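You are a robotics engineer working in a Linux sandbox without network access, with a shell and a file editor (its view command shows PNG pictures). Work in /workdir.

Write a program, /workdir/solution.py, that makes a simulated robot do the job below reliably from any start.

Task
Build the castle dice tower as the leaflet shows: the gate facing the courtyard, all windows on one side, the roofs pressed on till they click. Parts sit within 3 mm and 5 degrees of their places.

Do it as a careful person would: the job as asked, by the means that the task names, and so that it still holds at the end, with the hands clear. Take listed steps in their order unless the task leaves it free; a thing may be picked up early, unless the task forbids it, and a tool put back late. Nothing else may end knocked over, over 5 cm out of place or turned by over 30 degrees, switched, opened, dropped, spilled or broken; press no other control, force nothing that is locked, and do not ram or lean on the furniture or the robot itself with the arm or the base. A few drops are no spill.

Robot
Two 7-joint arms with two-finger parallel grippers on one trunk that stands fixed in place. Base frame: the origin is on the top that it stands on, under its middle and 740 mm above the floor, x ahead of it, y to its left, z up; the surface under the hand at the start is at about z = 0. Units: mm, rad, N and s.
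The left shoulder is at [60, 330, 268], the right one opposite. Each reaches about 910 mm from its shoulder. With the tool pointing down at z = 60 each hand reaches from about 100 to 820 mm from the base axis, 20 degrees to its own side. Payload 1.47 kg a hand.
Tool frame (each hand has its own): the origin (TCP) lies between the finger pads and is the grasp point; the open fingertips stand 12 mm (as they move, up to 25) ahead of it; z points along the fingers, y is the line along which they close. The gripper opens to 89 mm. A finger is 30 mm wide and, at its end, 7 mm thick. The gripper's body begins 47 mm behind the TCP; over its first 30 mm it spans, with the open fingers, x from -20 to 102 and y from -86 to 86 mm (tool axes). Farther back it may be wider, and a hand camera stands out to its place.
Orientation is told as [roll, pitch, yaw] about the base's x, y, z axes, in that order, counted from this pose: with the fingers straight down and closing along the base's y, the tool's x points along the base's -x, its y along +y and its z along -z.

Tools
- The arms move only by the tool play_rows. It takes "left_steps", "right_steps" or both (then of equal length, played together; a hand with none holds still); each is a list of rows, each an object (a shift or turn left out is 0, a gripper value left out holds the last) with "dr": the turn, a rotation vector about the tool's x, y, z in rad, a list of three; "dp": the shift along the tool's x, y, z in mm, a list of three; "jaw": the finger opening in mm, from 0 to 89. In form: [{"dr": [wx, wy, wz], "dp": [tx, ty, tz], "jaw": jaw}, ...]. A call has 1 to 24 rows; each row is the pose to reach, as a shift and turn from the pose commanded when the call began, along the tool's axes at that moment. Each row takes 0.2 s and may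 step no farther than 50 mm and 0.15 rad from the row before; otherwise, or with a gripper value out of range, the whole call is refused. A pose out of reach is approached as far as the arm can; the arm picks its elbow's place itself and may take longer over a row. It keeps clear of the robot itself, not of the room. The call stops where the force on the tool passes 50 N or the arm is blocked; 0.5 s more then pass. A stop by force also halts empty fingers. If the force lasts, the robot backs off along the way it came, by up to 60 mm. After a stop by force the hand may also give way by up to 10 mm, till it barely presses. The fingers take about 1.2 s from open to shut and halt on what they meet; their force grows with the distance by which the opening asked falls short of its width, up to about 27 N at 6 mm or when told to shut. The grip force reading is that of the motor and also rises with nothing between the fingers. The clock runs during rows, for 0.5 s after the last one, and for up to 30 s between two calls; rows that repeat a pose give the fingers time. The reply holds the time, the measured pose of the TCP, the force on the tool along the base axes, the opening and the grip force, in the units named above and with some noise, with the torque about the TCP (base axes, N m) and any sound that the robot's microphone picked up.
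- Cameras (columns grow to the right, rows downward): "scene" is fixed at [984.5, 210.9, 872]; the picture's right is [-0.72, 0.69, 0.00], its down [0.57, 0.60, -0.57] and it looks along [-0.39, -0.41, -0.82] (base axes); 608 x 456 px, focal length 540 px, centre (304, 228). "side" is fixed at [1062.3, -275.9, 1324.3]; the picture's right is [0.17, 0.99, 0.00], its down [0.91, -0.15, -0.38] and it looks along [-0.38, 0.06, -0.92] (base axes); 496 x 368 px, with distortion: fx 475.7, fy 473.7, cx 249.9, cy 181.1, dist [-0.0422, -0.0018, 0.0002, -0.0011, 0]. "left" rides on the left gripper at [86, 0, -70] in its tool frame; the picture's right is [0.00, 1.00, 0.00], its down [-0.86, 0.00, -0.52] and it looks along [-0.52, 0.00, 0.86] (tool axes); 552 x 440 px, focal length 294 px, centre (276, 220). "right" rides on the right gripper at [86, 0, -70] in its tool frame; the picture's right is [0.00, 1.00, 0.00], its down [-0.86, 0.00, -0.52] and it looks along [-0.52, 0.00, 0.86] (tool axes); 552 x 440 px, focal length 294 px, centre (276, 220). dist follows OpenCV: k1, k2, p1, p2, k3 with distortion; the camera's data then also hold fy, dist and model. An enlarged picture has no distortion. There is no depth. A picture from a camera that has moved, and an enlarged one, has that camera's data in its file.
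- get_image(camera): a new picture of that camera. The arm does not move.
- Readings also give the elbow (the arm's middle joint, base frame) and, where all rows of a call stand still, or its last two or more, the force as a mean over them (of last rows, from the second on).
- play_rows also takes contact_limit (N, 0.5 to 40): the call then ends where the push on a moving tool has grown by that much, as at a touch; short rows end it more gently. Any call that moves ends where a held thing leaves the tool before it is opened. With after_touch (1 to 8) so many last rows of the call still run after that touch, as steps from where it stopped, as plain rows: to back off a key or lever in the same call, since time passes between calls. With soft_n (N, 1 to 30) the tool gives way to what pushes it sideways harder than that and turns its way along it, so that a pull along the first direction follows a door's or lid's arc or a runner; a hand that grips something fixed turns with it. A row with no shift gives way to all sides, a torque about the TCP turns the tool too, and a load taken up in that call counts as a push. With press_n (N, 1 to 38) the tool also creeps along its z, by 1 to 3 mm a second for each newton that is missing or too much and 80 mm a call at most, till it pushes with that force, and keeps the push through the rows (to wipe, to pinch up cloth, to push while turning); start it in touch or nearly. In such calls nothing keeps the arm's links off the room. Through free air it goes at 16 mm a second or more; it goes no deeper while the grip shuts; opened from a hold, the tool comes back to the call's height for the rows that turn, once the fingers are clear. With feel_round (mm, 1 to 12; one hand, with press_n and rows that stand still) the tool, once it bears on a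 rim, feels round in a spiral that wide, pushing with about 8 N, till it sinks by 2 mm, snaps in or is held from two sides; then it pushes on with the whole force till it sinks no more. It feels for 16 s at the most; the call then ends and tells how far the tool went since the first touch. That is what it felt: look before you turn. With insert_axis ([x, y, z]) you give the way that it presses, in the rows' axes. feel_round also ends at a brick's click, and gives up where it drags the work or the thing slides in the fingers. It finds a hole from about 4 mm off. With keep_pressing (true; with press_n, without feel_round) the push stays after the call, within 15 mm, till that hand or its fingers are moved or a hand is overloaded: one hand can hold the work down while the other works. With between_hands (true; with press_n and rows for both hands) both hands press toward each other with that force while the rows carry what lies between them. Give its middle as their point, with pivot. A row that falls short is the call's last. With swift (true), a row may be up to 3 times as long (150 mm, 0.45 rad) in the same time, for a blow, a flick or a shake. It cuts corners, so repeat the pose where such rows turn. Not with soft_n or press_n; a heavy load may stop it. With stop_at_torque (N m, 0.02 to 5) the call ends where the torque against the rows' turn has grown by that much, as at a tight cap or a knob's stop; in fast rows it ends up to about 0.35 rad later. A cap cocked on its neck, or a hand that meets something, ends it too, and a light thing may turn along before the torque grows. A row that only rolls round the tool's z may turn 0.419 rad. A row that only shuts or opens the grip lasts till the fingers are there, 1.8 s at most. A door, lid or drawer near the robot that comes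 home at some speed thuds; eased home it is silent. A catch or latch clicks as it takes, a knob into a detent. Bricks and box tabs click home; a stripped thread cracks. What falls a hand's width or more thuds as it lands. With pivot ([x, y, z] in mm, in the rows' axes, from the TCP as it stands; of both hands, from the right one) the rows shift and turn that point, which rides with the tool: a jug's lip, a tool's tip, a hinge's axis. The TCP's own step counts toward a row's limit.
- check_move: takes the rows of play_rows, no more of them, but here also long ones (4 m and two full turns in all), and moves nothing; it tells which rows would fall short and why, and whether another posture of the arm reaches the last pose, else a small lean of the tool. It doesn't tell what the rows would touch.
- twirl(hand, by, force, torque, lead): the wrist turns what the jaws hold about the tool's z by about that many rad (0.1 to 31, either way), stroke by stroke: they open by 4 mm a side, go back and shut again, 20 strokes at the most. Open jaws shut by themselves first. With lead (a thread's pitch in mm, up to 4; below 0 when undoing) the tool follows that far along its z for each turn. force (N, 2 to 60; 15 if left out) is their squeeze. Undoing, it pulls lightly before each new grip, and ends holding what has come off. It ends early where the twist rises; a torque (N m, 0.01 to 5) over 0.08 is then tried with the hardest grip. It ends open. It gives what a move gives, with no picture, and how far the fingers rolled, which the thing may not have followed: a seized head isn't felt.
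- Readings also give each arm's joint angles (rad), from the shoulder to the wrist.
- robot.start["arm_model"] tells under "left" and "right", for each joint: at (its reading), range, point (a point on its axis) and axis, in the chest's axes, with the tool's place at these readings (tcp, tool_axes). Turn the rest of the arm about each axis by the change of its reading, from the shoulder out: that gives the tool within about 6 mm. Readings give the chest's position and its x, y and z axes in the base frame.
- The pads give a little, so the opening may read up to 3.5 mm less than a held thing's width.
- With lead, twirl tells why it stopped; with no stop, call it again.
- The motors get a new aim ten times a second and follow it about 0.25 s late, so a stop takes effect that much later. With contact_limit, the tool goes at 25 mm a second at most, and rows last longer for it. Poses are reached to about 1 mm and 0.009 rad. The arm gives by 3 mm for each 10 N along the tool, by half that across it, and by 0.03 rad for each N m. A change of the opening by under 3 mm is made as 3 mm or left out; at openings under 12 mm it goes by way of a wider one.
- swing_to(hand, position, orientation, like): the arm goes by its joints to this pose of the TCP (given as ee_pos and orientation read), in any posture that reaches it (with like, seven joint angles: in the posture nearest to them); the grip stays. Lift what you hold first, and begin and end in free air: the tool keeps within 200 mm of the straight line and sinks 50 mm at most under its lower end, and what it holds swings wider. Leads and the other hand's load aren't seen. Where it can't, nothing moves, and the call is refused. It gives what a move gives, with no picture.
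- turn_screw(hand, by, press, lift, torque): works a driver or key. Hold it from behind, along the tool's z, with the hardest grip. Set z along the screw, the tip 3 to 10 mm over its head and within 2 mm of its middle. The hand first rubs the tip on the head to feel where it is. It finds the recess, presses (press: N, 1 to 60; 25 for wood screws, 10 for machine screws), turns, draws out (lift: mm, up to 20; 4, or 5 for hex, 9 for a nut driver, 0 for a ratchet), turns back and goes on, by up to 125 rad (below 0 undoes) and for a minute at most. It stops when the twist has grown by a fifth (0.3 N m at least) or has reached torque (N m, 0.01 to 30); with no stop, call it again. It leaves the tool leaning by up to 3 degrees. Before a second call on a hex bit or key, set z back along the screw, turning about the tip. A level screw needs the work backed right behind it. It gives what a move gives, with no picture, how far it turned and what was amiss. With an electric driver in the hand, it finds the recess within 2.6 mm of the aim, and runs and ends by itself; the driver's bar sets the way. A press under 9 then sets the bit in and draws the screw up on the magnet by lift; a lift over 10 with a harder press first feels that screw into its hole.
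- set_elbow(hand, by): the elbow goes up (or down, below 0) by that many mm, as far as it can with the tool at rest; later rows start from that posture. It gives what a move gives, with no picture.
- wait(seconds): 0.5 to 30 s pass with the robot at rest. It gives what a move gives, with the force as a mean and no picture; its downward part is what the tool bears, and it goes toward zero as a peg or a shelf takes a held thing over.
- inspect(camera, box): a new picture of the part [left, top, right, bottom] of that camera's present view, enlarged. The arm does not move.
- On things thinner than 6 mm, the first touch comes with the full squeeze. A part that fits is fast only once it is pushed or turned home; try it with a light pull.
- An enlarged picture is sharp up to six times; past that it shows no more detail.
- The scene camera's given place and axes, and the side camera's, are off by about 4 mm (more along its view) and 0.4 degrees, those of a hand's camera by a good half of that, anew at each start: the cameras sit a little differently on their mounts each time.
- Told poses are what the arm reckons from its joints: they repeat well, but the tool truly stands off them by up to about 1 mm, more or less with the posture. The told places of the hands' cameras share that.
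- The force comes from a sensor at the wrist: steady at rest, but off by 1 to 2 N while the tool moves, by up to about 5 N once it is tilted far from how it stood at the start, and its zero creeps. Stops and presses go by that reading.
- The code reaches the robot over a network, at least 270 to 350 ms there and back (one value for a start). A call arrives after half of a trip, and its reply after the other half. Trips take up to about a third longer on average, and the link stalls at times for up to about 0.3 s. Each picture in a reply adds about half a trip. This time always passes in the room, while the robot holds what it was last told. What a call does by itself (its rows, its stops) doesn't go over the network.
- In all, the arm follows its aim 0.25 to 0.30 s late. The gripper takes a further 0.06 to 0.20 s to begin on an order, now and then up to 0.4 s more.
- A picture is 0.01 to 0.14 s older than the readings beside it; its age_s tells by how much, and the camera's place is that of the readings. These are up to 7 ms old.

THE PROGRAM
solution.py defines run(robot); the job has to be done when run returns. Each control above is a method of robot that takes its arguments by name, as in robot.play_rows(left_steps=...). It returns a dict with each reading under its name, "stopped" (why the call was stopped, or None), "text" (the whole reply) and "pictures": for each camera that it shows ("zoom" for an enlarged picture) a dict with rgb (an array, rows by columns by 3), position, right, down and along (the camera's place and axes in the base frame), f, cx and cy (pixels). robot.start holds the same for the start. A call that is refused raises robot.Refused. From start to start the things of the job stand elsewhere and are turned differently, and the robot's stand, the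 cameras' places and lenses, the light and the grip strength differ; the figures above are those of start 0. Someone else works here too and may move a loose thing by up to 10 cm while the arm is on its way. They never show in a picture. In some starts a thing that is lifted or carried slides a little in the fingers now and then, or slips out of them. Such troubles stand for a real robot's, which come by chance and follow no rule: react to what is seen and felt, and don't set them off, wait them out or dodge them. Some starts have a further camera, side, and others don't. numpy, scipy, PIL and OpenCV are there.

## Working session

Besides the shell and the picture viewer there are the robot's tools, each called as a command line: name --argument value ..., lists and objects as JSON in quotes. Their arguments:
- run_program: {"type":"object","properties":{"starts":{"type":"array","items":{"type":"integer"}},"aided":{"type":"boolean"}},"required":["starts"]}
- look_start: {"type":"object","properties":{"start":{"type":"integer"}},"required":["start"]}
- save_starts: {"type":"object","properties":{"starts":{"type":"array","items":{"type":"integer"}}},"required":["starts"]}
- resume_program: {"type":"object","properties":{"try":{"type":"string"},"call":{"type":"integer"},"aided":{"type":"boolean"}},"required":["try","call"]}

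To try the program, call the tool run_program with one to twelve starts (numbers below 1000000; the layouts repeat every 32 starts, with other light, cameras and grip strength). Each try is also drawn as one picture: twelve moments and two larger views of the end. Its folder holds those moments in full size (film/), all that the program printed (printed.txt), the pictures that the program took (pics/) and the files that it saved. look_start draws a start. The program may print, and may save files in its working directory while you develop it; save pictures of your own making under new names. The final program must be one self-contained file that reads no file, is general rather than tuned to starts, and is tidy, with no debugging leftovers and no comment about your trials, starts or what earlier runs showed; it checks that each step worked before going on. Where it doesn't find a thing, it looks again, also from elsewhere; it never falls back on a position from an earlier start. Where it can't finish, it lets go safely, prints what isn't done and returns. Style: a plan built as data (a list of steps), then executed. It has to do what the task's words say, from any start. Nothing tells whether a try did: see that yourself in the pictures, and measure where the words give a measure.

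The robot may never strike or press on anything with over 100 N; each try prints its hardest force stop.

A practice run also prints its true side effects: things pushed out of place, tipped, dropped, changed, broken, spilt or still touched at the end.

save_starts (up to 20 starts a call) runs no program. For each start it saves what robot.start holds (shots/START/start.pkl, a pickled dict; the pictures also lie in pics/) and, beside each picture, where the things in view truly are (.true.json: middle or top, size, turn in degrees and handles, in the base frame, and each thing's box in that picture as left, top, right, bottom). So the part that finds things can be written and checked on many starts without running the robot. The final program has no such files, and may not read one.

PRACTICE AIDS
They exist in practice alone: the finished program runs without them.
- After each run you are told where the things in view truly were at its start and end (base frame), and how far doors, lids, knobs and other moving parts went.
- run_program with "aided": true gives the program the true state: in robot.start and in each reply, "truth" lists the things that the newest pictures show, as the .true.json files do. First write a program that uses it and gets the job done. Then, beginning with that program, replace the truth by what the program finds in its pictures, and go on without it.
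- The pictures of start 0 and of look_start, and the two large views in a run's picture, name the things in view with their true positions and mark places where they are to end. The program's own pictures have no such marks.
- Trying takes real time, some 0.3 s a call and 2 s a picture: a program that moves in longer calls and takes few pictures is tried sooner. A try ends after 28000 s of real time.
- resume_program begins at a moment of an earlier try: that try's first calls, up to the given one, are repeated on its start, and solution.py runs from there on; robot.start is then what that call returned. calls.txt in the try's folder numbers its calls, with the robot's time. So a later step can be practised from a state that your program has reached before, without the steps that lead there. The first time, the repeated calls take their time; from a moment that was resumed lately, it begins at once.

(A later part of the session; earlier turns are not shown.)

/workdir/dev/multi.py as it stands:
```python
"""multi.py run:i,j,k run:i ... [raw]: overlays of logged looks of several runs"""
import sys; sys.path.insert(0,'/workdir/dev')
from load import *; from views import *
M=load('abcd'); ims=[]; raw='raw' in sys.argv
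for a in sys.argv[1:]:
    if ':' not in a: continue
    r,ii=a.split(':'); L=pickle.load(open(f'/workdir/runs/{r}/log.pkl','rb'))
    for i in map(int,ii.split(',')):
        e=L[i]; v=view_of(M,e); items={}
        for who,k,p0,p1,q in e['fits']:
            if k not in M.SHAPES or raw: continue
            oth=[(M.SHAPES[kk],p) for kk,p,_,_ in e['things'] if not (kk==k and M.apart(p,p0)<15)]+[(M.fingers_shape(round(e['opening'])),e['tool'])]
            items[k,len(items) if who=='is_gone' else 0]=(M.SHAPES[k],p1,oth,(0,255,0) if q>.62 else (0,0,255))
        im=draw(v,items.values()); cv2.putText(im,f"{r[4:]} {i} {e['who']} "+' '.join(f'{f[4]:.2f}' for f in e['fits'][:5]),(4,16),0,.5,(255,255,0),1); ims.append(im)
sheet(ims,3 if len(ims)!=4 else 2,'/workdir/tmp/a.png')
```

View /workdir/runs/034_start150/film.png

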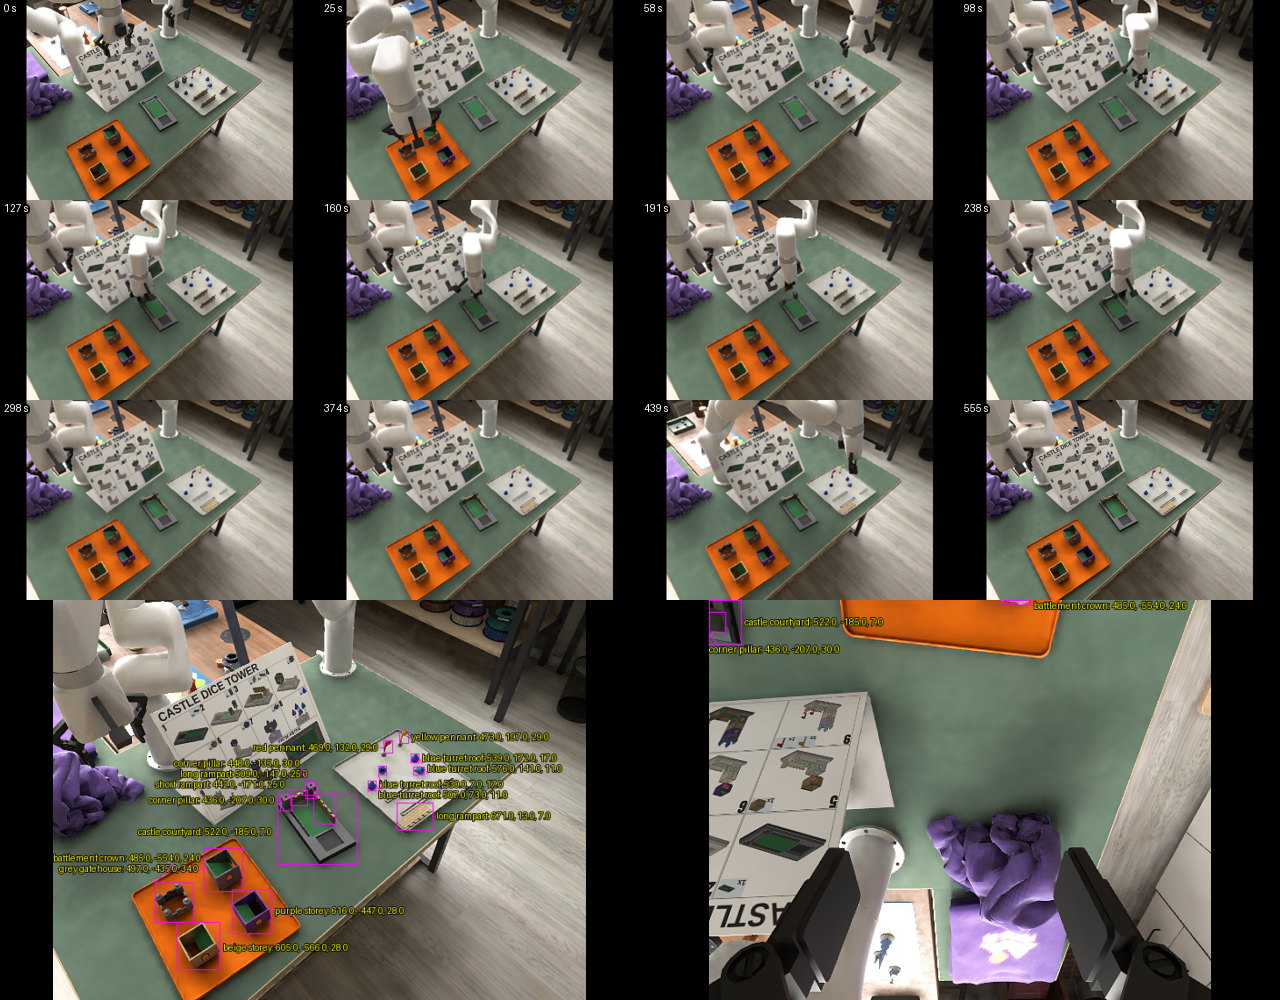

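```bash
cd /workdir && cat src/e_planner.py
```

```text
# ------------------------------------------------------------------ planning of grips and ways

HOVER = 55.0  # height from which a hand goes straight down to a part
RELEASE = 4.0  # how far each finger opens to let go
MEETING_HEIGHT = 250.0  # where one hand passes a part to the other
PUSHERS = [  # costs and frames of shut fingertips that push along x: with their flat, their edge or one corner
    (0.0, [frame((0, y, 0), yaw * DEG) for y, yaw in product((0, -5, 5), (90, 270))]),
    (0.4, [frame((-9, 0, 0), yaw * DEG) for yaw in (0, 180)]),
    (1.5, [frame(yaw=yaw * DEG, pitch=0.5 * side) @ frame((-16 * side, 0, 0))
           for side, yaw in product((-1, 1), (90, 270))]),
]


def clearance(balls, solids):
    """For each set of balls, how far it keeps off the table and the solids, up to 30 mm."""
    centres, radii = balls[..., :3], balls[..., 3]
    gaps = np.minimum(centres[..., 2] - radii, 30.0)
    low, high = (centres - radii[..., None]).min(1), (centres + radii[..., None]).max(1)
    for shape, pose in solids:
        corners = apply(pose, shape.corners)
        first, last = corners.min(0) - 30, corners.max(0) + 30
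        sets = np.flatnonzero(((high > first) & (low < last)).all(1))
        reach = radii[sets, :, None]
        row, column = np.nonzero(((centres[sets] + reach > first) & (centres[sets] - reach < last)).all(2))
        near = sets[row], column
        if len(row):
            gaps[near] = np.minimum(gaps[near], shape.distance(apply(inv(pose), centres[near])) - radii[near])
    return gaps.min(1)


def wrists(tools):
    return tools[:, :3, 3] - 247 * tools[:, :3, 2]


def within_reason(tools):
    """Which poses of the tool have the wrist off the table and, unless high up, the fingers about level."""
    return ((np.abs(tools[:, 2, 1]) < 0.25) | (tools[:, 2, 3] > MEETING_HEIGHT)) & (wrists(tools)[:, 2] > 70)


def posture_costs(arm, tools, opening, solids, least=1.0):
    """How awkward each pose of the tool is to come straight down to; infinite where that cannot be done."""
    solids = solids + arm.twin
    costs, gaps = np.full(len(tools), np.inf), np.full(len(tools), -np.inf)
    left = np.flatnonzero(within_reason(tools) & (norm(wrists(tools) - arm.chain.points[0], axis=1) < 730))
    if len(left):
        gaps[left] = clearance(carried(tools[left], hand_balls(opening)), solids)
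        left = np.flatnonzero(gaps > least)
    if len(left):
        joints, leeway = arm.chain.solve(tools[left])
        above, leeway_above = arm.chain.solve(frame(HOVER * UP) @ tools[left])
        room = np.minimum(clearance(arm.chain.body(joints), solids), clearance(arm.chain.body(above), solids) + 10)
        for height, margin in ((20, 0), (HOVER, 2)):
            hand = carried(frame(height * UP) @ tools[left], hand_balls(opening))
            gaps[left] = np.minimum(gaps[left], clearance(hand, solids) - margin)
        elbow, forearm, wrist, roll = np.abs(joints[:, 3:]).T
        strain = ramp(roll, 2.0, 3.0) + ramp(elbow, 1.2, 0.7) + ramp(wrist, 0.6, 0.2)
        cost = 0.5 * strain + 0.5 * ramp(gaps[left], 5, 0) + ramp(room, 30, 0) + 0.1 * forearm
        for goal in arm.shunned:
            near = norm(tools[left, :3, 3] + HOVER * UP - goal[:3, 3], axis=1) < 35
            cost += near * ((tools[left, :3, :3] * goal[:3, :3]).sum((1, 2)) > 2.7)
        usable = (np.minimum(leeway, leeway_above) > 0.2) & (np.abs(above - joints).max(1) < 0.6)
        costs[left] = np.where(usable & (room > 0) & (gaps[left] > least), cost, np.inf)
    return costs


@dataclass(frozen=True, eq=False)
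class Grip:
    hold: np.ndarray  # the tool in the part's frame
    width: float
    slack: float  # the room for each finger as it comes down
    cost: float
    dig: float = 0.0  # how much deeper the fingertips go in the end, to the ground itself
    felt: bool = False  # whether a touch has told how deep the part sits in the fingers

    @property
    def opening(self):
        return self.width + 2 * self.slack


@lru_cache(None)
def grips(shape):
    """The ways to hold a part, the plainest first."""
    found, angles = [], np.arange(-120, 121, 7.5)
    for pinch, width, depths, offsets, cost in shape.pinches:
        for angle, flip, depth, offset, slack in product(angles, (0, np.pi), depths, offsets, (6, 3)):
            hold = pinch @ frame(pitch=angle * DEG) @ frame(yaw=flip) @ DOWN
            hold = hold @ frame((offset, 0, depth - fingertip(width)))
            extra = abs(angle) / 30 + abs(offset) / 12 + 0.2 * (depth != depths[0]) + 0.4 * (slack < 6)
            eye = (hold @ MOUNT)[:3, 3]
            if shape.sway and eye[0] > 0:  # the flag may hide the foot of its pole from the camera
                extra += 0.4 + 3 * shape.hides(np.array([[2.5, 0, 6]]), eye)[0]
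            found.append(Grip(hold, width, slack, cost + extra))
    return sorted(found, key=lambda grip: grip.cost)


@lru_cache(None)
def nips(shape):
    """The ways to hold a flat part by its edges, the plainest first."""
    found = []
    for (nip, width, cost), flip, slack in product(shape.nips, (0, np.pi), (5, 2.5)):
        hold = nip @ frame(yaw=flip) @ DOWN @ frame((0, 0, -fingertip(width)))
        found.append(Grip(hold, width, slack, cost + (slack < 5), dig=3.0))
    return sorted(found, key=lambda grip: grip.cost)


def equal_turns(shape):
    """The turns about its z that leave a part as it was."""
    count = 1 if shape.ramp is not None else shape.turns or 24
    return [frame(yaw=2 * np.pi * k / count) for k in range(count)]


def grip_costs(arm, some, poses, solids, letting_go):
    """Posture costs for each of some grips at each pose of the part."""
    costs = np.zeros((len(some), len(poses)))
    openings = np.array([grip.width + 2 * RELEASE if letting_go else grip.opening for grip in some])
    for opening in np.unique(openings):
        holds = np.array([grip.hold for grip, wide in zip(some, openings) if wide == opening])
        tools = (np.array(poses) @ holds[:, None]).reshape(-1, 4, 4)
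        batches = np.array_split(tools, len(tools) // 4000 + 1)
        each = np.concatenate([posture_costs(arm, batch, opening, solids) for batch in batches])
        costs[openings == opening] = each.reshape(len(holds), -1)
    return costs


@dataclass
class Transfer:
    cost: float
    arm: Arm
    grip: Grip
    source: np.ndarray
    goal: int  # which of the goals
    end: np.ndarray  # that goal


def transfers(arms, some, sources, goals, solids, tolls=0.0):
    """The ways to bring a part from one of its equal poses to a goal with one of some grips."""
    some = [grip for grip in some if all(within_reason(poses @ grip.hold).any() for poses in (sources, goals))]
    for arm in arms:
        taking = grip_costs(arm, some, sources, solids, letting_go=False)
        able = np.flatnonzero(np.isfinite(taking.min(1)))
        for k, placing in zip(able, grip_costs(arm, [some[k] for k in able], goals, solids, letting_go=True) + tolls):
            cost = some[k].cost + taking[k].min() + 0.3 * arm.resting
            for goal in np.flatnonzero(np.isfinite(placing)):
                yield Transfer(cost + placing[goal], arm, some[k], sources[taking[k].argmin()], goal, goals[goal])


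def best_transfer(arms, shape, pose, goals, solids, tolls=0.0, onward=None, holds=grips):
    """The best way to bring a part to one of the goals in one grip, or None; `tolls` are the goals' own costs.

    With `onward`, a second grip has to lead from that goal to one of these poses.
    """
    sources, goals = pose @ np.array(equal_turns(shape)), np.reshape(goals, (-1, 4, 4))
    ways, further = [], np.full(len(goals), 0.0 if onward is None else np.inf)
    best, done, every = None, 0, holds(shape)
    while done < len(every) and not (best and best.cost < every[done].cost + 0.6):
        some = every[done:done + done // 2 + 4]
        done += len(some)
        ways += transfers(arms, some, sources, goals, solids, tolls)
        if onward is not None:
            for way in transfers(arms, some, np.array(onward), goals, solids):
                further[way.goal] = min(further[way.goal], way.cost)
        best = min((way for way in ways if np.isfinite(further[way.goal])),
                   key=lambda way: way.cost + further[way.goal], default=None)
    return best


def partners(arms, shape, goals, solids):
    """The pairs of a giver and a taker in which the taker can bring the part on to one of the goals."""
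    meeting = frame((520, -120, MEETING_HEIGHT + 5))
    return [(giver, taker) for giver, taker in (arms, arms[::-1])
            if best_transfer([taker], shape, meeting, goals, solids)]


def nip_costs(arms, shape, poses, solids):
    """How awkward it is to nip a flat part in each of the poses, with room left for a second hand."""
    some = [grip for grip in nips(shape) if grip.cost < 2]
    return np.min([np.full(len(poses), np.inf)]
                  + [grip_costs(arm, some, poses, solids, letting_go=False).min(0) for arm in arms], axis=0)


def best_handover(arms, shape, pose, goals, solids, tolls):
    """Two transfers for a flat part: one hand nips it and holds it upright in the air, the other takes it on."""
    spots = product((430, 520), (-120, 0, 120), (MEETING_HEIGHT + 5, MEETING_HEIGHT + 70))
    meetings = np.array([frame(spot, yaw) for spot, yaw in product(spots, np.arange(0, 360, 30) * DEG)])
    some = [grip for grip in nips(shape) if grip.cost < 2]
    firsts = list(transfers(arms, some, pose @ np.array(equal_turns(shape)), meetings, solids))
    pairs = []
    for giver, taker in partners(arms, shape, goals, solids):
        toward = taker.chain.points[0] - giver.chain.points[0]
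        ranked = sorted((first for first in firsts if first.arm is giver),
                        key=lambda first: first.cost - (first.end @ first.grip.hold)[:3, 2] @ toward / 500)
        for first in ranked[:12]:
            joints, _ = giver.chain.solve((first.end @ first.grip.hold)[None])
            obstacles = solids + [giver.bulk(joints, first.grip.width)]
            second = best_transfer([taker], shape, first.end, goals, obstacles, tolls)
            if second:
                pairs.append([first, second])
                break
    return min(pairs, key=lambda pair: pair[0].cost + pair[1].cost, default=None)


def best_turn(arms, shape, pose, angle, solids):
    """The transfer that turns a part on the spot, by the angle or as much of it as one grip allows; or None."""
    path = pose @ np.array([frame(yaw=turn) for turn in np.linspace(0, np.clip(angle, -2.6, 2.6), 14)])
    some, ways = grips(shape)[:60], []
    for arm in arms:
        for grip, costs in zip(some, grip_costs(arm, some, path, solids, letting_go=False)):
            costs = np.maximum.accumulate(costs) + np.linspace(5, 0, len(path))
            end = 1 + costs[1:].argmin()
            cost = costs[end] + grip.cost + norm(grip.hold[:2, 3]) / 5 + 0.3 * arm.resting
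            ways.append(Transfer(cost, arm, grip, pose, end, path[end]))
    return min((way for way in ways if np.isfinite(way.cost)), key=lambda way: way.cost, default=None)


def best_touch(arms, tips, solids, shift=0 * UP):
    """The arm and pose with which shut fingers best come down to one of these frames and shift from there; or None."""
    tools = np.array(tips) @ DOWN @ frame((0, 0, -fingertip(0)))
    costs = np.array([np.max([posture_costs(arm, frame(by) @ tools, 0, solids) for by in np.linspace(0, shift, 5)], 0)
                      + [arm.resting + 0.3 * angle_between(arm.tool, tool) + 10 * lean(tool @ DOWN) for tool in tools]
                      for arm in arms])
    which, how = np.unravel_index(costs.argmin(), costs.shape)
    return (arms[which], tools[how]) if np.isfinite(costs.min()) else None


def pushes(arms, shape, pose, ground, fixed, loose):
    """The ways to push a part by one of its sides, as frames for the fingertips and a shift; the roomiest end first."""
    def gaps(points, solids):
        return np.array([other.distance(apply(inv(place), points)) for other, place in solids])

    points = apply(pose, shape.wires)
    points[:, 2] = np.maximum(points[:, 2], ground + 2)
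    free = points[gaps(points, fixed).min(0) > 0]
    axis = max(pose[:3, :3].T, key=lambda axis: -abs(axis[2]))
    ways, costs = [], []
    for side, veer in product(np.arange(4) * np.pi / 2, np.arange(-16, 17, 4) * DEG):
        ahead = frame((*apply(pose, shape.middle)[:2], ground), np.arctan2(axis[1], axis[0]) + side)
        x, _, z = apply(inv(ahead), points).T
        spots = [ahead @ frame((x.min() - 10, x.min() * np.tan(veer), height)) for height in (1.7, 8)
                 if height < z[x < x.min() + 6].max() - 2]
        shoved = False
        for length in range(3, 76, 3) if spots else ():
            shift = length * (ahead @ frame(yaw=veer))[:3, 0]
            hit = gaps(free + shift, fixed + loose).min(1) < -1.2
            shoved = shoved | hit
            if hit[:len(fixed)].any():
                break
            if length % 15 == 0:
                footprint = (points + shift) * (1, 1, 0) + (ground + 1) * UP
                crowding = sum(np.mean(gaps(footprint + r * UP, fixed + loose).min(0) < r) for r in (1, 5, 10, 16))
                ways.append((spots, shift))
                costs.append(crowding + shoved.sum() + abs(veer) + 0.002 * length)
    ends = np.reshape([shifted(pose, shift) for _, shift in ways], (-1, 4, 4))
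    plain = [replace(grip, hold=turn @ grip.hold) for grip, turn in product(grips(shape)[:2], equal_turns(shape))]
    for solids, weight in ((fixed, 1.0), (fixed + loose, 0.3)):
        taking = [grip_costs(arm, nips(shape) + plain, ends, solids, letting_go=False) for arm in arms]
        costs = costs + weight * np.min(taking, axis=(0, 1), initial=4)
    ranked = sorted(product(zip(costs, ways), PUSHERS), key=lambda pair: pair[0][0] + pair[1][0])
    return [([spot @ tip for spot, tip in product(spots, tips)], shift) for (_, (spots, shift)), (_, tips) in ranked]


def routes(arm, goal, solids):
    """Clear ways to the goal, short ones first: how far to rise, and the postures to swing through."""
    def room(joints, some):
        hand = carried(arm.chain.tools(joints), balls)
        return min(clearance(hand, some).min(), clearance(arm.chain.body(joints), some).min() + 14)

    def is_clear(first, last, demands):
        joints = np.linspace(first, last, int(np.abs(last - first).max() / 0.06) + 3)
        path = arm.chain.tools(joints)[:, :3, 3]
        return (norm(path - np.linspace(path[0], path[-1], len(path)), axis=1).max() < 170
                and path[:, 2].min() > path[[0, -1], 2].min() - 35
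                and all(room(joints, some) > margin for some, margin in demands))

    balls, solids = hand_balls(round(arm.opening)), solids + arm.twin
    if arm.load:
        points = apply(inv(arm.grip.hold), arm.load.shape.wires)
        balls = np.r_[balls, np.c_[points, np.zeros(len(points))]]
    heights = np.array([0, 30, 60, 100, 150])
    lifts = np.array([frame(height * UP) for height in heights])
    starts, start_leeway = arm.chain.solve(lifts @ arm.tool, arm.joints)
    ends, end_leeway = arm.chain.solve(lifts @ goal)
    options = list(product(np.flatnonzero((start_leeway > 0.08) | (heights == 0)), np.flatnonzero(end_leeway > 0.08),
                           (0, 0.15, 0.35, 0.6)))
    options.sort(key=lambda o: heights[o[0]] + heights[o[1]] + 500 * o[2] + 60 * bool(o[2]))
    gaps = [room(arm.joints, [solid]) for solid in solids]
    # from a tight spot, it is enough to come hardly nearer to what is near already
    escape = [([solid for solid, gap in zip(solids, gaps) if gap > 5], 2)]
    escape += [([solid], gap - 3) for solid, gap in zip(solids, gaps) if gap <= 5]
    for demands, (a, b, back) in product(([(solids, 14)], [(solids, 6)], [(solids, 2)], escape), options):
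        between = (starts[a] + ends[b]) / 2 - back * np.array([0, 1, 0, -0.5, 0, -0.5, 0])
        stops = [starts[a]] + [between] * bool(back) + [ends[b]]
        if all(is_clear(first, last, demands) for first, last in zip(stops, stops[1:])):
            yield heights[a], stops[1:]
```

```bash
cd /workdir && sed -n 1,260p src/g_builder.py
```

```text
# ------------------------------------------------------------------ building

# where to aim a round part, in turn: along and across the camera's view
ASIDES = [(0, 0), (0, 0), (-1, 0), (1, 0), (0, 1), (0, -1), (-2, 0), (2, 0), (0, 0),
          (1.3, 1.3), (-1.3, -1.3), (1.3, -1.3), (-1.3, 1.3), (-3.5, 0), (3.5, 0), (-5, 0), (5, 0)]
# the angles by which a pennant may point aside as it goes into a hole, the least first
FLAG_TURNS = np.array(sorted(range(-150, 181, 30), key=abs)) * DEG


@dataclass(frozen=True)
class Fitting:
    """How a part goes into or onto the one under it."""
    depth: float  # from the first touch to where it rests
    caught: float  # the depth from which it can no longer stand on the rim
    tilt: tuple = None  # degrees toward x and y with which a square part is dipped in
    force: float = 2.0


@dataclass(frozen=True)
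class Step:
    action: str
    kind: str
    on: str = None
    fitting: Fitting = None
    seats: tuple = ()  # x, y, z and heading in degrees, in the courtyard's frame


class Builder(Table):
    """Carries out the steps."""

    checked = False  # whether the castle was looked over since it was last worked on

    def work_off(self, plan):
        """Keeps at the first step that is not done, and recovers from mishaps."""
        mishaps = Counter()
        for _ in range(80):
            step = next((step for step in plan if self.left_of(step)), None)
            if step is None or mishaps[step] > 11:
                return
            self.checked = False
            if not self.attempt(getattr(self, step.action), step):
                mishaps[step] += 1
                for arm in self.arms:
                    arm.shunned.append(arm.goal)
                    any(self.attempt(self.let_go, arm) for _ in range(3))
                if any(arm.load for arm in self.arms):
                    return
                if self.built():
                    self.attempt(self.check)
                self.attempt(self.seek, [thing for thing in self.things if thing.pose is not None and not thing.known])

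    def attempt(self, action, *arguments):
        try:
            action(*arguments)
        except (Trouble, self.robot.Refused) as trouble:
            print(f"{action.__name__}: {trouble}")
            return False
        return True

    def left_of(self, step):
        """What a step still has to do: the empty seats, the parts to press or to turn, or the last look."""
        if step.action == "check":
            return not self.checked
        if step.action == "press":
            return [thing for thing in self.all(step.kind) if not thing.clicked]
        if step.action == "turn":
            return [thing for thing in self.all(step.kind) if thing.seat is None or abs(heading(thing.seat)) > 2 * DEG]
        taken = [thing.seat for thing in self.all(step.kind) if thing.seat is not None]
        seats = [frame(seat[:3], seat[3] * DEG) for seat in step.seats]
        return [seat for seat in seats if all(apart(seat, other) > 1 for other in taken)]

    def let_go(self, arm):
        """Sets down what the hand still holds, and lifts the hand."""
        thing = arm.load
        if thing and thing.seat is not None:
            self.release(arm)
        elif thing:
            places = self.free_places(thing, thing.shape.rests)
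            lifted = [shifted(place, arm.grip.dig * UP) for place in places]
            costs = grip_costs(arm, [arm.grip], lifted, self.solids(thing), letting_go=True)[0]
            costs += 0.005 * np.arange(len(costs))
            for k in np.argsort(costs)[:5]:
                if arm.load and np.isfinite(costs[k]):
                    self.attempt(self.set_down, arm, places[k])
            if arm.load:
                self.set_down(arm, arm.origin)
        self.lift_off(arm)

    def lift_off(self, arm):
        """Raises an empty hand if it is near anything."""
        if clearance(carried(arm.tool[None], hand_balls(round(arm.opening))), self.solids())[0] < 14:
            arm.glide(shifted(arm.tool, HOVER * UP))

    # ---- taking and putting down

    def fetch(self, step):
        """Builds one part in, or sets it down in a way that lets it be built in."""
        loose = [thing for thing in self.all(step.kind) if thing.seat is None]
        self.seek([self.courtyard] + ([thing for thing in loose if thing.known] or loose)[:1])
        thing = max((thing for thing in loose if thing.known), key=lambda thing: round(lean(thing.pose)))
        seats = [seat @ turn for seat in self.left_of(step) for turn in equal_turns(thing.shape)]
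        for _ in range(4):
            ways = not thing.missed and self.choose(thing, [self.courtyard.pose @ seat for seat in seats])
            if not ways:
                self.push(thing)
                raise Trouble(f"no grip suited the {thing.kind} where it lay")
            if self.approach(thing, ways[0]):
                break
        else:
            raise Trouble(f"the {thing.kind} shows differently from each side")
        first, last = ways[0], ways[-1]
        self.take(thing, first)
        first.arm.glide(shifted(first.arm.tool, HOVER * UP))
        if last is not first:
            self.hand_over(thing, first, last)
        seat = inv(self.courtyard.pose) @ last.end
        if min(apart(seat, other) for other in seats) < 1:
            self.build_in(last.arm, step, seat)
        else:
            self.set_down(last.arm, last.end)

    def choose(self, thing, goals):
        """The transfers to make now; they end at one of the goals, or else at a better place to start from."""
        shape, solids = thing.shape, self.solids(thing)
        pose = self.afloat(shape, thing.pose)
        plan = partial(best_transfer, self.arms, shape, pose, solids=solids)
        sides_unknown = shape.ramp is not None and lean(pose) > 0.6
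        if not sides_unknown:
            turns = FLAG_TURNS if shape.sway else FLAG_TURNS[:1]
            ends = [goal @ frame(yaw=turn) for goal, turn in product(goals, turns)]
            tolls = np.tile(0.8 * (turns != 0) + 0.4 * np.abs(turns), len(goals))
            if thing.flat:
                ways = best_handover(self.arms, shape, pose, ends, solids, tolls)
            else:
                ways = [plan(ends, tolls=tolls)]
            if ways and ways[0]:
                return ways
        places = self.free_places(thing, shape.steady)
        if thing.flat:
            places = [place for place in places if apart(place, pose) > 50]
            givers = [giver for giver, _ in partners(self.arms, shape, ends, solids)]
            way = plan(places, tolls=nip_costs(givers, shape, places, solids), holds=nips)
        else:
            way = (plan([place for place in places if not sides_unknown or lean(place) < 0.2], onward=goals)
                   or plan([place for place in places if lean(place) < lean(pose) - 0.5]))
        return [way] if way else []

    def approach(self, thing, way):
        """Brings the hand over the part and looks again; tells whether the transfer still suits."""
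        arm, planned = way.arm, way.source
        if arm.opening > way.grip.opening + 3:
            arm.jaw(way.grip.opening)
        self.travel(arm, shifted(planned @ way.grip.hold, HOVER * UP))
        self.sight(arm, thing)
        way.source = min(thing.pose @ np.array(equal_turns(thing.shape)), key=partial(angle_between, planned))
        tool = self.afloat(thing.shape, way.source) @ way.grip.hold
        cost = posture_costs(arm, tool[None], way.grip.opening, self.solids(thing), least=0.3)
        return thing.shape.farthest(way.source, planned) < 6 and np.isfinite(cost[0])

    def take(self, thing, way, wider=1.8):
        """Comes down on the part and shuts the fingers; they may stand so much wider than the part is."""
        arm, grip = way.arm, way.grip
        tool, point = way.source @ grip.hold @ frame((0, 0, grip.dig)), (0, 0, fingertip(grip.width))
        arm.glide(shifted(tool, (HOVER - 15) * UP), point=point, jaw=grip.opening)
        if abs(arm.opening - grip.opening) > 2:
            arm.jaw(grip.opening)
        arm.glide(tool, pace=4, point=point, contact_limit=5)
        reached = norm(arm.tool[:3, 3] - tool[:3, 3]) < max(2.5, grip.dig + 1.5)
        if reached:
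            arm.jaw(0)
        if not reached or not -1.8 <= arm.opening - grip.width <= wider:
            arm.jaw(grip.opening)
            arm.glide(shifted(arm.tool, HOVER * UP))
            thing.known, thing.missed = False, thing.fallen
            raise Trouble(f"the fingers did not get hold of the {thing.kind}")
        hold = inv(inv(arm.tool) @ way.source)
        centring = (inv(grip.hold) - inv(hold))[1, 3]
        arm.grip = replace(grip, hold=hold @ frame((0, -centring, 0)))
        arm.load, arm.origin = thing, way.source

    def hand_over(self, thing, first, second):
        """The first hand holds the part up, the second takes it, and the first draws back."""
        giver, taker = first.arm, second.arm
        self.travel(giver, first.end @ giver.grip.hold)
        self.measure_load(giver, giver.look(thing.shape.surroundings(thing.pose, 15)))
        second.source = thing.pose @ inv(first.end) @ second.source
        taker.jaw(second.grip.opening)
        if not self.move(taker, shifted(second.source @ second.grip.hold, HOVER * UP)):
            raise Trouble(f"the {taker.side} hand cannot get at the {thing.kind}")
        self.take(thing, second, wider=7)
        giver.load, taker.origin = None, thing.berth
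        giver.jaw(first.grip.width + 2 * RELEASE)
        giver.glide(giver.tool @ frame((0, 0, -80)))

    def shut_over(self, arm, tool):
        """Shuts the hand and brings it above the pose."""
        if arm.opening > 2:
            arm.jaw(0)
        self.travel(arm, shifted(tool, HOVER * UP))

    def push(self, thing):
        """Pushes a part toward more room, with the shut fingertips."""
        loose = [part for part in self.known(thing) if part.seat is None and part.kind not in GROUNDS]
        thing.known = thing.missed = False
        for tips, shift in pushes(self.arms, thing.shape, thing.pose, self.ground(thing.middle), self.solids(*loose),
                                  [(part.shape, part.pose) for part in loose]):
            ahead = shift / norm(shift)
            untried = all(ahead @ earlier < 0.7 for earlier in thing.pushed)
            touch = untried and best_touch(self.arms, tips, self.solids(), shift)
            if touch:
                arm, tool = touch
                thing.pushed += (ahead,)
                self.shut_over(arm, tool)
                arm.glide(shifted(tool, (HOVER - 15) * UP))
                if not arm.glide(tool, pace=4, contact_limit=3)["stopped"]:
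                    arm.glide(shifted(tool, shift + 3 * ahead), pace=4, contact_limit=2)
                    arm.glide(shifted(arm.tool, -2 * ahead))
                arm.glide(shifted(arm.tool, HOVER * UP))
                return

    def release(self, arm):
        width, arm.load = arm.grip.width, None
        arm.jaw(width + 2 * RELEASE)
        arm.glide(shifted(arm.tool, HOVER * UP))

    def set_down(self, arm, place):
        thing = arm.load
        self.travel(arm, shifted(place, HOVER * UP) @ arm.grip.hold)
        self.measure_load(arm, arm.look(thing.shape.surroundings(thing.pose, 15)))
        if arm.aim(shifted(place, 15 * UP), within=2):
            arm.carry(shifted(place, -5 * UP), pace=1, force=2)
        self.release(arm)
        thing.pose = place

    # ---- building in

    def measure_load(self, arm, view):
        """Measures how the part sits in the fingers; that it has slid is believed only on good evidence."""
        shape, pose = arm.load.shape, arm.load.pose
        others, about = self.occluders(arm, arm.load), arm.tool @ frame((0, 0, fingertip(arm.grip.width) - 8))
        near = partial(best_start, view, shape, others=others, about=about)
        depth, twist, swing = 0.1 if shape.turns or arm.grip.felt else 0.5, 0.012, 0.02 + 3 * shape.sway
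        start = near(pose, (3, 0, 0, 0, swing, 0))
        best = fit(view, shape, pose, (1.5, 0.3, depth, 0.004, swing, twist), others, about, start)
        for pitch in np.linspace(-0.32, 0.32, 9) if best.quality < 0.8 else ():
            start = near(about @ frame(pitch=pitch) @ inv(about) @ pose, (7, 0, 9, 0, 0.04, 0))
            start = near(start, (2, 0, 2, 0, 0.04, 0))
            slid = fit(view, shape, pose, (5, 0.3, 8, 0.004, 0.3, twist), others, about, start)
            slid.quality -= 0.1 + 0.008 * shape.farthest(pose, slid.pose)
            best = max(best, slid, key=lambda result: result.quality)
        if shape.farthest(pose, best.pose) > 2:
            swung = fit(view, shape, pose, (5, 0.3, depth, 0.004, 0.3, twist), others, about, best.pose)
            best = swung if swung.quality > best.quality + 0.03 else best
        if best.quality > 0.38:
            arm.holds_at(best.pose)
        if shape.sway and lean(pose) < 0.3:
            arm.holds_at(plumbed(view, shape, arm.load.pose, about))
```

```bash
cd /workdir && grep -n "slipped" -B14 -A40 runs/034_start150/dev.txt | cut -c1-200 | head -120; cat tmp/s1.py
```

```text
205-    #106 t259 l play_ release<build_in n4  p[ 508.6 -145.7  102. ] F[ 0.1 -0.1 -0.1] o12.0  
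206-    #108 look 23 confirm
207-      follow courtyard q0.83 d[0.08 0.47 0.26] r[-0.   -0.    0.03]
208-      confirm long rampart q0.92 d[ 0.5  -0.2   0.14] r[-0.03  0.03 -0.04]
209-   snapshot 108
210-== long rampart  left c0.3 tilt 0>0 w4.5 from [650.09  46.24   4.01] h-93.2 l0.0 to [ 497.46 -217.29    7.79] h170.1 l0.1 (0s)
211-    #109 t264 l swing move<travel n1  p[650.   46.7 101.2] F[0.1 0.  0.1] o12.0  
212-    #111 look 24 sight
213-      sight long rampart q0.93 d[-0.35 -0.12 -0.42] r[-0.    0.01  0.08]
214-      seen long rampart [650.19  45.88   3.6 ] h86.9 l0.0
215-    #112 t268 l play_ take<fetch n3  p[649.9  46.3  86.7] F[-0.1 -0.1 -0.1] o16.0  
216-    #113 t272 l play_ take<fetch n13 {'contact_limit': 5} p[650.3  45.7  45.7] F[0. 0. 0.] o16.0  
217-    #114 t274 l play_ jaw<take n1  p[650.2  45.5  45.9] F[-0.2 -0.1  0.1] o4.8  
218-    #115 t275 l play_ fetch<attempt n4  p[649.7  45.3 100.8] F[ 0.1  0.1 -0.1] o0.0  stopped in row 4 (left hand): the held thing left the tool; the commanded pose is now the 
219:fetch: the long rampart slipped out of the fingers
220-    #116 t280 l swing move<park n1  p[329.1 499.5 329.5] F[ 0.1  0.  -0.1] o0.0  
221-    #117 t282 r swing move<travel n1  p[ 557.8 -163.   284.6] F[ 0.2 -0.6  0.9] o88.8  
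222-    #119 look 25 check
223-      follow courtyard q0.97 d[-0.37  0.04 -0.2 ] r[ 0.   0.  -0.3]
224-      is_gone long rampart q0.97 d[-0.47 -0.05  0.15] r[0.07 0.03 0.13]
225-      is_gone short rampart q0.86 d[ 0.45 -0.25 -0.11] r[ 0.01 -0.04 -0.13]
226-      is_gone pillar q0.79 d[ 0.2  -0.02 -0.02] r[0.06 0.04 0.3 ]
227-      is_gone pillar q0.86 d[ 0.09 -0.07  0.11] r[ 0.02 -0.05  1.05]
228-    #120 t287 r swing move<travel n1  p[636.8  36.3 291. ] F[0.  0.1 1.1] o88.8  
229-    #122 look 26 overview
230-      is_gone white tray q0.79 d[ 0.11  0.89 -2.35] r[ 0.08  0.01 -0.07]
231-      is_gone roof q0.83 d[ 0.47  0.5  -0.15] r[ 0.55 -0.03  0.28]
232-      is_gone roof q0.91 d[0.01 0.51 0.63] r[ 0.14 -0.01  0.07]
233-      is_gone roof q0.83 d[-0.03 -0.62 -0.2 ] r[ 0.01 -0.01 -0.  ]
234-      is_gone roof q0.84 d[ 0.   -0.52 -0.19] r[-0.   -0.01  0.  ]
235-      is_gone red pennant q0.92 d[-0.4   2.    0.07] r[ 2.43  0.38 -1.11]
236-      candidates long rampart q0.11 d[-1.64 -2.71  0.23] r[ 0.    0.02 -0.04]
237-      search long rampart 4s 0.90@656,39L 0.84@663,38L 0.72@691,39L 0.53@687,41 0.51@699,47L 0.46@675,45
238-      seen long rampart [656.11  38.79   6.44] h88.4 l90.0
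239-   snapshot 122
240-== long rampart NO WAY w0 from [656.11  38.79   6.44] h88.4 l90.0 (1s)
241-== PUSH [ 1.64 59.98  0.  ] from [671.53 -19.41  29.92] tilt 0
242-    #123 t298 r swing move<park n1  p[ 330.  -500.1  329.8] F[ 0.1 -0.7  0.5] o88.8  
243-    #124 t301 l swing move<travel n1  p[672.  -20.1 115.2] F[0.1 0.1 0.1] o0.0  
244-    #125 t303 l play_ move<travel n3  p[671.4 -17.9  85.1] F[ 0.1  0.  -0.3] o0.0  
245-    #126 t304 l play_ push<fetch n3  p[671.7 -21.   69.9] F[ 0.3 -0.1 -0.2] o0.0  
246-    #127 t308 l play_ push<fetch n13 {'contact_limit': 3} p[671.5 -18.9  30. ] F[ 0.1 -0.1 -0.2] o0.0  
247-    #128 t310 l play_ push<fetch n18 {'contact_limit': 2} p[671.7 -11.2  30.4] F[0.2 0.  0. ] o0.0  stopped in row 4 (left hand): the force on the tool changed by as much as was asked; the c
248-    #129 t311 l play_ push<fetch n3  p[671.5 -13.8  29.9] F[0.2 0.1 0. ] o0.0  
249-    #130 t313 l play_ push<fetch n4  p[671.6 -13.6  84.8] F[ 0.2  0.  -0.3] o0.0  
250-fetch: no grip suited the long rampart where it lay
251-    #131 t316 l swing move<park n1  p[329.5 500.2 330.3] F[-0.2  0.1  0.2] o0.0  
252-    #132 t318 r swing move<travel n1  p[ 558.2 -162.4  284.7] F[ 0.  -0.3  0.7] o88.8  
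253-    #134 look 27 check
254-      follow courtyard q0.97 d[0.24 0.53 0.14] r[-0.   -0.    0.07]
255-      is_gone long rampart q0.96 d[-0.46  0.02  0.08] r[0.05 0.03 0.1 ]
256-      is_gone short rampart q0.92 d[ 0.49 -0.22 -0.18] r[ 0.   -0.02 -0.41]
257-      is_gone pillar q0.80 d[0.13 0.11 0.03] r[0.08 0.06 0.08]
258-      is_gone pillar q0.91 d[ 0.25 -0.15  0.21] r[ 0.03 -0.06  0.29]
259-    #135 t323 r swing move<travel n1  p[639.   52.  288.3] F[ 0.3 -0.1  0.9] o88.8  
import sys; sys.path.insert(0,'/workdir/dev')
from offline import *
def from_snap(run,n):
    snap=pickle.load(open(f'/workdir/runs/{run}/snaps.pkl','rb'))[n]
    s=int(run.split('start')[1])%32
    r=R(); r.start=dict(start(s),arm_model=snap['arm_model'])
    b=Builder(r,[Thing(kind,home) for home,kinds in KIT.items() for kind in kinds])
    for t,d in zip(b.things,snap['things']): vars(t).update(d)
    b.leaflet=LEAFLETS[snap['leaflet'][0]],snap['leaflet'][1]
    for a in b.arms: put(a,a.chain.solve(a.rest[None])[0][0])
    return b,pickle.load(open(f'/workdir/runs/{run}/log.pkl','rb'))
if __name__=='__main__':
  for run,n,look in (('033_start129',245,49),('033_start153',None,53),('030_start110',279,53)):
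    if n is None: n=[k for k in pickle.load(open(f'/workdir/runs/{run}/snaps.pkl','rb')) if 286<k<293][0]
    b,log=from_snap(run,n); a=b.arms[1]
    tool=log[look]['tool']; j,lee=a.chain.solve(tool[None]); put(a,j[0]); a.jaw(21)
    print(run,j,lee,tool[:3,3])
    names=[t.kind for t in b.known()]
    sol=b.solids()+a.twin
    for h in (-55,0,30,60,100,150):
        for seed in (None,j[0]):
            jj,lee=a.chain.solve(shifted(tool,h*UP)[None],seed)
            body=a.chain.body(jj); hand=carried(a.chain.tools(jj),hand_balls(21))
            cb=[clearance(body,[x])[0] for x in sol]; ch=[clearance(hand,[x])[0] for x in sol]
            print(h,jj[0],lee,'body',np.round(cb[-4:]),'hand',np.round(ch[-4:]),round(min(ch[:-4])))
```

```bash
cd /workdir && grep -n "PUSH\|NO WAY\|seen long\|stopped in" runs/034_start150/dev.txt | cut -c1-170; sed -n 1,374p src/b_shapes.py | grep -n "rampart\|nips\|tray" ; sed -n 305,342p src/f_table.py; sed -n 1,100p src/f_table.py
```

```text
31:      seen long rampart [650.09  46.24   4.01] h86.8 l0.0
32:      seen long rampart [595.32  49.17   3.42] h86.6 l0.0
88:    #36 t118 l play_ dip_in<build_in n18 {'contact_limit': 2.0} p[ 439.1 -205.2   69.7] F[ 0.1 -0.1  1.1] o19.9  stopped in row 11 (left hand): the force on the tool c
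123:    #57 t160 l play_ dip_in<build_in n19 {'contact_limit': 2.0} p[ 451.  -138.4   67.7] F[ 0.2 -0.5  0. ] o19.9  stopped in row 10 (left hand): the force on the tool 
157:    #78 t202 l play_ dip_in<build_in n17 {'contact_limit': 2.0} p[ 441.8 -169.8   57.9] F[ 0.1 -0.2  0.6] o4.8  stopped in row 7 (left hand): the force on the tool ch
178:      seen long rampart [595.64  48.78   3.4 ] h86.8 l0.1
193:    #100 t246 l play_ dip_in<build_in n19 {'contact_limit': 2.0} p[ 510.6 -147.6   56.8] F[ 0.2 -0.1  0.2] o4.8  stopped in row 8 (left hand): the force on the tool c
214:      seen long rampart [650.19  45.88   3.6 ] h86.9 l0.0
218:    #115 t275 l play_ fetch<attempt n4  p[649.7  45.3 100.8] F[ 0.1  0.1 -0.1] o0.0  stopped in row 4 (left hand): the held thing left the tool; the commanded pose is
238:      seen long rampart [656.11  38.79   6.44] h88.4 l90.0
240:== long rampart NO WAY w0 from [656.11  38.79   6.44] h88.4 l90.0 (1s)
241:== PUSH [ 1.64 59.98  0.  ] from [671.53 -19.41  29.92] tilt 0
247:    #128 t310 l play_ push<fetch n18 {'contact_limit': 2} p[671.7 -11.2  30.4] F[0.2 0.  0. ] o0.0  stopped in row 4 (left hand): the force on the tool changed by as 
270:      seen long rampart [683.58  42.36   6.43] h-92.3 l90.0
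272:== long rampart NO WAY w0 from [683.58  42.36   6.43] h-92.3 l90.0 (0s)
273:== PUSH [ -1.64 -14.91   0.  ] from [677.22 100.41  29.92] tilt 0
278:    #142 t343 l play_ push<fetch n7 {'contact_limit': 2} p[675.5  82.5  32. ] F[-0.8  0.7  1.6] o0.0  stopped in row 7 (left hand): the force on the tool changed by a
302:      seen long rampart [655.73  28.21   6.56] h87.4 l90.1
304:== long rampart NO WAY w0 from [655.73  28.21   6.56] h87.4 l90.1 (1s)
305:== PUSH [ -2.76 -14.74   0.  ] from [677.04  85.06  29.92] tilt 0
330:      seen long rampart [654.09  13.59   6.45] h87.4 l90.0
332:== long rampart NO WAY w0 from [654.09  13.59   6.45] h87.4 l90.0 (1s)
355:      seen long rampart [654.82  13.81   7.14] h87.3 l86.5
357:== long rampart NO WAY w0 from [654.82  13.81   7.14] h87.3 l86.5 (1s)
375:      seen long rampart [653.93  13.62   6.45] h87.4 l90.0
377:== long rampart NO WAY w0 from [653.93  13.62   6.45] h87.4 l90.0 (1s)
395:      seen long rampart [653.85  13.58   6.45] h87.4 l90.0
397:== long rampart NO WAY w0 from [653.85  13.58   6.45] h87.4 l90.0 (1s)
415:      seen long rampart [653.82  13.52   6.45] h87.4 l90.0
417:== long rampart NO WAY w0 from [653.82  13.52   6.45] h87.4 l90.0 (0s)
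435:      seen long rampart [653.76  13.87   6.45] h87.4 l90.0
437:== long rampart NO WAY w0 from [653.76  13.87   6.45] h87.4 l90.0 (1s)
455:      seen long rampart [654.05  13.51   6.45] h87.5 l90.0
457:== long rampart NO WAY w0 from [654.05  13.51   6.45] h87.5 l90.0 (1s)
475:      seen long rampart [653.84  13.8    6.45] h87.4 l90.0
477:== long rampart NO WAY w0 from [653.84  13.8    6.45] h87.4 l90.0 (1s)
495:      seen long rampart [654.23  13.23   6.45] h87.6 l90.0
12:        self.solids, self.edges, self.flanks, self.pinches, self.nips = [], [], [], [], []
58:        self.nips += [(frame(point) @ inv(rest) @ frame(yaw=yaw * DEG), width, cost) for rest in self.rests[1:]]
221:def rampart_shape(half, merlons):
277:def tray_shape(colour):
362:    "long rampart": rampart_shape(47.75, 6),
363:    "short rampart": rampart_shape(22.87, 3),
371:    "orange tray": tray_shape("orange"),
372:    "white tray": tray_shape("white"),
        shape, tent = max(zip(LEAFLETS, tents), key=lambda pair: pair[1].quality)
        self.leaflet = shape, tent.pose
        self.seek([self.courtyard], hints["courtyard"])
        views = [scene] + [arm.look() for arm in self.arms if not arm.resting]
        self.leaflet = shape, find_tent(views, shape, np.array([[*tent.pose[:2, 3], heading(tent.pose)]])).pose
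        for kind in GROUNDS:
            self.seek([thing for thing in self.things if thing.home == kind], hints[kind][:1])

    def free_spots(self, thing, spots, solids):
        """A few of the spots that have room for the part, roomy and handy ones first."""
        room = np.min([other.distance(apply(inv(pose), spots + 4 * UP)) for other, pose in solids], 0)
        detour = norm(spots - self.courtyard.middle, axis=1) + 0.3 * norm(spots - thing.middle, axis=1)
        best = []
        for k in np.argsort(detour - 4 * np.minimum(room, thing.shape.radius + 50)):
            if room[k] > min(thing.shape.radius, 30) and all(norm(spots[k] - spot) > 55 for spot in best):
                best.append(spots[k])
        return best[:7]

    def free_places(self, thing, rests):
        """Poses to set a part down in, lying in one of these ways: on a tray, a stray part also on the mat."""
        shape = thing.shape
        trays = [tray for tray in self.known(self.courtyard) if tray.kind in GROUNDS]
        grid = product(*[np.linspace(-1, 1, 20) * (half - min(shape.radius, 30)) for half in (128, 115)], (TRAY_FLOOR,))
        grid = np.array(list(grid))
        spots = np.concatenate([apply(tray.pose, grid) for tray in trays])
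        spots = self.free_spots(thing, spots, self.solids(thing, *trays))
        if apart(thing.pose, thing.berth) > 10 or angle_between(thing.pose, thing.berth) > 0.5:
            grid = np.array(list(product(range(300, 700, 15), range(-500, 500, 15), (0,))))
            patch = np.concatenate([Shape.circle(0, 0, 0, share * shape.radius + 10) for share in (0.3, 1)])
            bare = self.scene.tinge("mat", grid[:, None] + patch).mean(1) > 0.7
            spots += self.free_spots(thing, grid[bare], self.solids(thing))
        poses = [frame(yaw=yaw) @ shifted(rest, -apply(rest, shape.middle))
                 for yaw, rest in product(np.arange(0, 360, 30) * DEG, rests)]
        places = [shape.stood(shifted(pose, spot), spot[2]) for spot, pose in product(spots, poses)]
        places = np.reshape(places, (-1, 4, 4))
        footprints = carried(places, np.c_[shape.wires, np.full(len(shape.wires), 6)])
        footprints[..., 2] = TRAY_FLOOR + 6
        return list(places[clearance(footprints, self.solids(thing)) > 0])


# ------------------------------------------------------------------ what is on the table

GROUNDS = {"courtyard": COURT_TOP, "orange tray": TRAY_FLOOR, "white tray": TRAY_FLOOR}
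OVERVIEW = 285.0  # the tool's height for a look over the table
FAINT, DOUBTFUL, SEEN, GOOD, CERTAIN = 0.33, 0.45, 0.62, 0.72, 0.88  # qualities of a fit


@dataclass(eq=False)
class Thing:
    kind: str
    home: str  # the ground on which to look for it first
    pose: np.ndarray = None  # where it was last seen
    known: bool = False  # whether it is still taken to be there
    seat: np.ndarray = None  # its place in the courtyard's frame, once it is built in
    berth: np.ndarray = None  # where it was first seen
    missed: bool = False  # whether camera or fingers failed at it as it lies
    pushed: tuple = ()  # the directions in which it was pushed without moving
    clicked: bool = False

    @property
    def shape(self):
        return SHAPES[self.kind]

    @property
    def middle(self):
        return apply(self.pose, self.shape.middle)

    @property
    def fallen(self):
        """Whether it is a part with corners that no longer stands."""
        return bool(self.shape.turns) and lean(self.pose) > 0.2

    @property
    def flat(self):
        """Whether it is a thin part that lies on its face."""
        return bool(self.shape.nips) and abs(self.pose[2, 1]) > 0.75


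class Table:
    """Keeps track of the things on the table and moves the arms among them."""

    def __init__(self, robot, things):
        self.robot, self.things = robot, things
        readings = dict(robot.start)
        self.arms = [Arm(robot, side, readings) for side in ("left", "right")]
        self.arms[0].twin, self.arms[1].twin = self.arms[1].parked_bulk(), self.arms[0].parked_bulk()
        self.stand = stand_shape(), np.eye(4)
        self.leaflet = headroom_shape(), np.eye(4)
        self.scene = View(robot.start["pictures"]["scene"])
        self.courtyard = self.all("courtyard")[0]
        self.courtyard.seat = np.eye(4)

    def all(self, kind):
        return [thing for thing in self.things if thing.kind == kind]

    def known(self, *but):
        return [thing for thing in self.things if thing.known and thing not in but]

    def built(self):
        return [thing for thing in self.things if thing.seat is not None and thing is not self.courtyard]

    def solids(self, *but):
        holders = [(thing.shape.holder, thing.berth) for thing in self.things
                   if thing.shape.holder and thing.berth is not None and lean(thing.berth) < 0.2]
        return [(thing.shape, thing.pose) for thing in self.known(*but)] + holders + [self.stand, self.leaflet]

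    def occluders(self, arm, *but):
        return self.solids(*but) + [(fingers_shape(round(arm.opening)), arm.tool)]

    def ground(self, point):
        """The level of what a loose part would stand on at the point."""
        for thing in self.known():
            if thing.kind in GROUNDS and (np.abs(apply(inv(thing.pose), point)) < thing.shape.corners.max(0))[:2].all():
                return GROUNDS[thing.kind]
        return 0.0

    def afloat(self, shape, pose):
        """A measured pose, raised if it lies a little in the ground."""
        return max(pose, shape.stood(pose, self.ground(apply(pose, shape.middle))), key=lambda pose: pose[2, 3])

    def relocate(self, thing, pose):
        """Notes where a thing is; what is built on the courtyard goes with it, and a tray's holders with the tray."""
        tray = thing.kind in GROUNDS and thing is not self.courtyard
        pose = levelled(pose) if tray else pose
        if thing.pose is None:
            thing.berth = pose
        elif thing is self.courtyard:
            for part in self.built():
                part.pose = pose @ inv(thing.pose) @ part.pose
        elif tray:
            pose = min(pose, pose @ frame(yaw=np.pi), key=partial(angle_between, thing.pose))
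            for part in self.things:
                if part.home == thing.kind and part.berth is not None:
                    part.berth = pose @ inv(thing.pose) @ part.berth
        thing.pose, thing.known = pose, True

    # ---- getting about
```

```bash
cd /workdir && python dev/multi.py 034_start150:26,28,30,50 && echo ok
```

```text
ok
```

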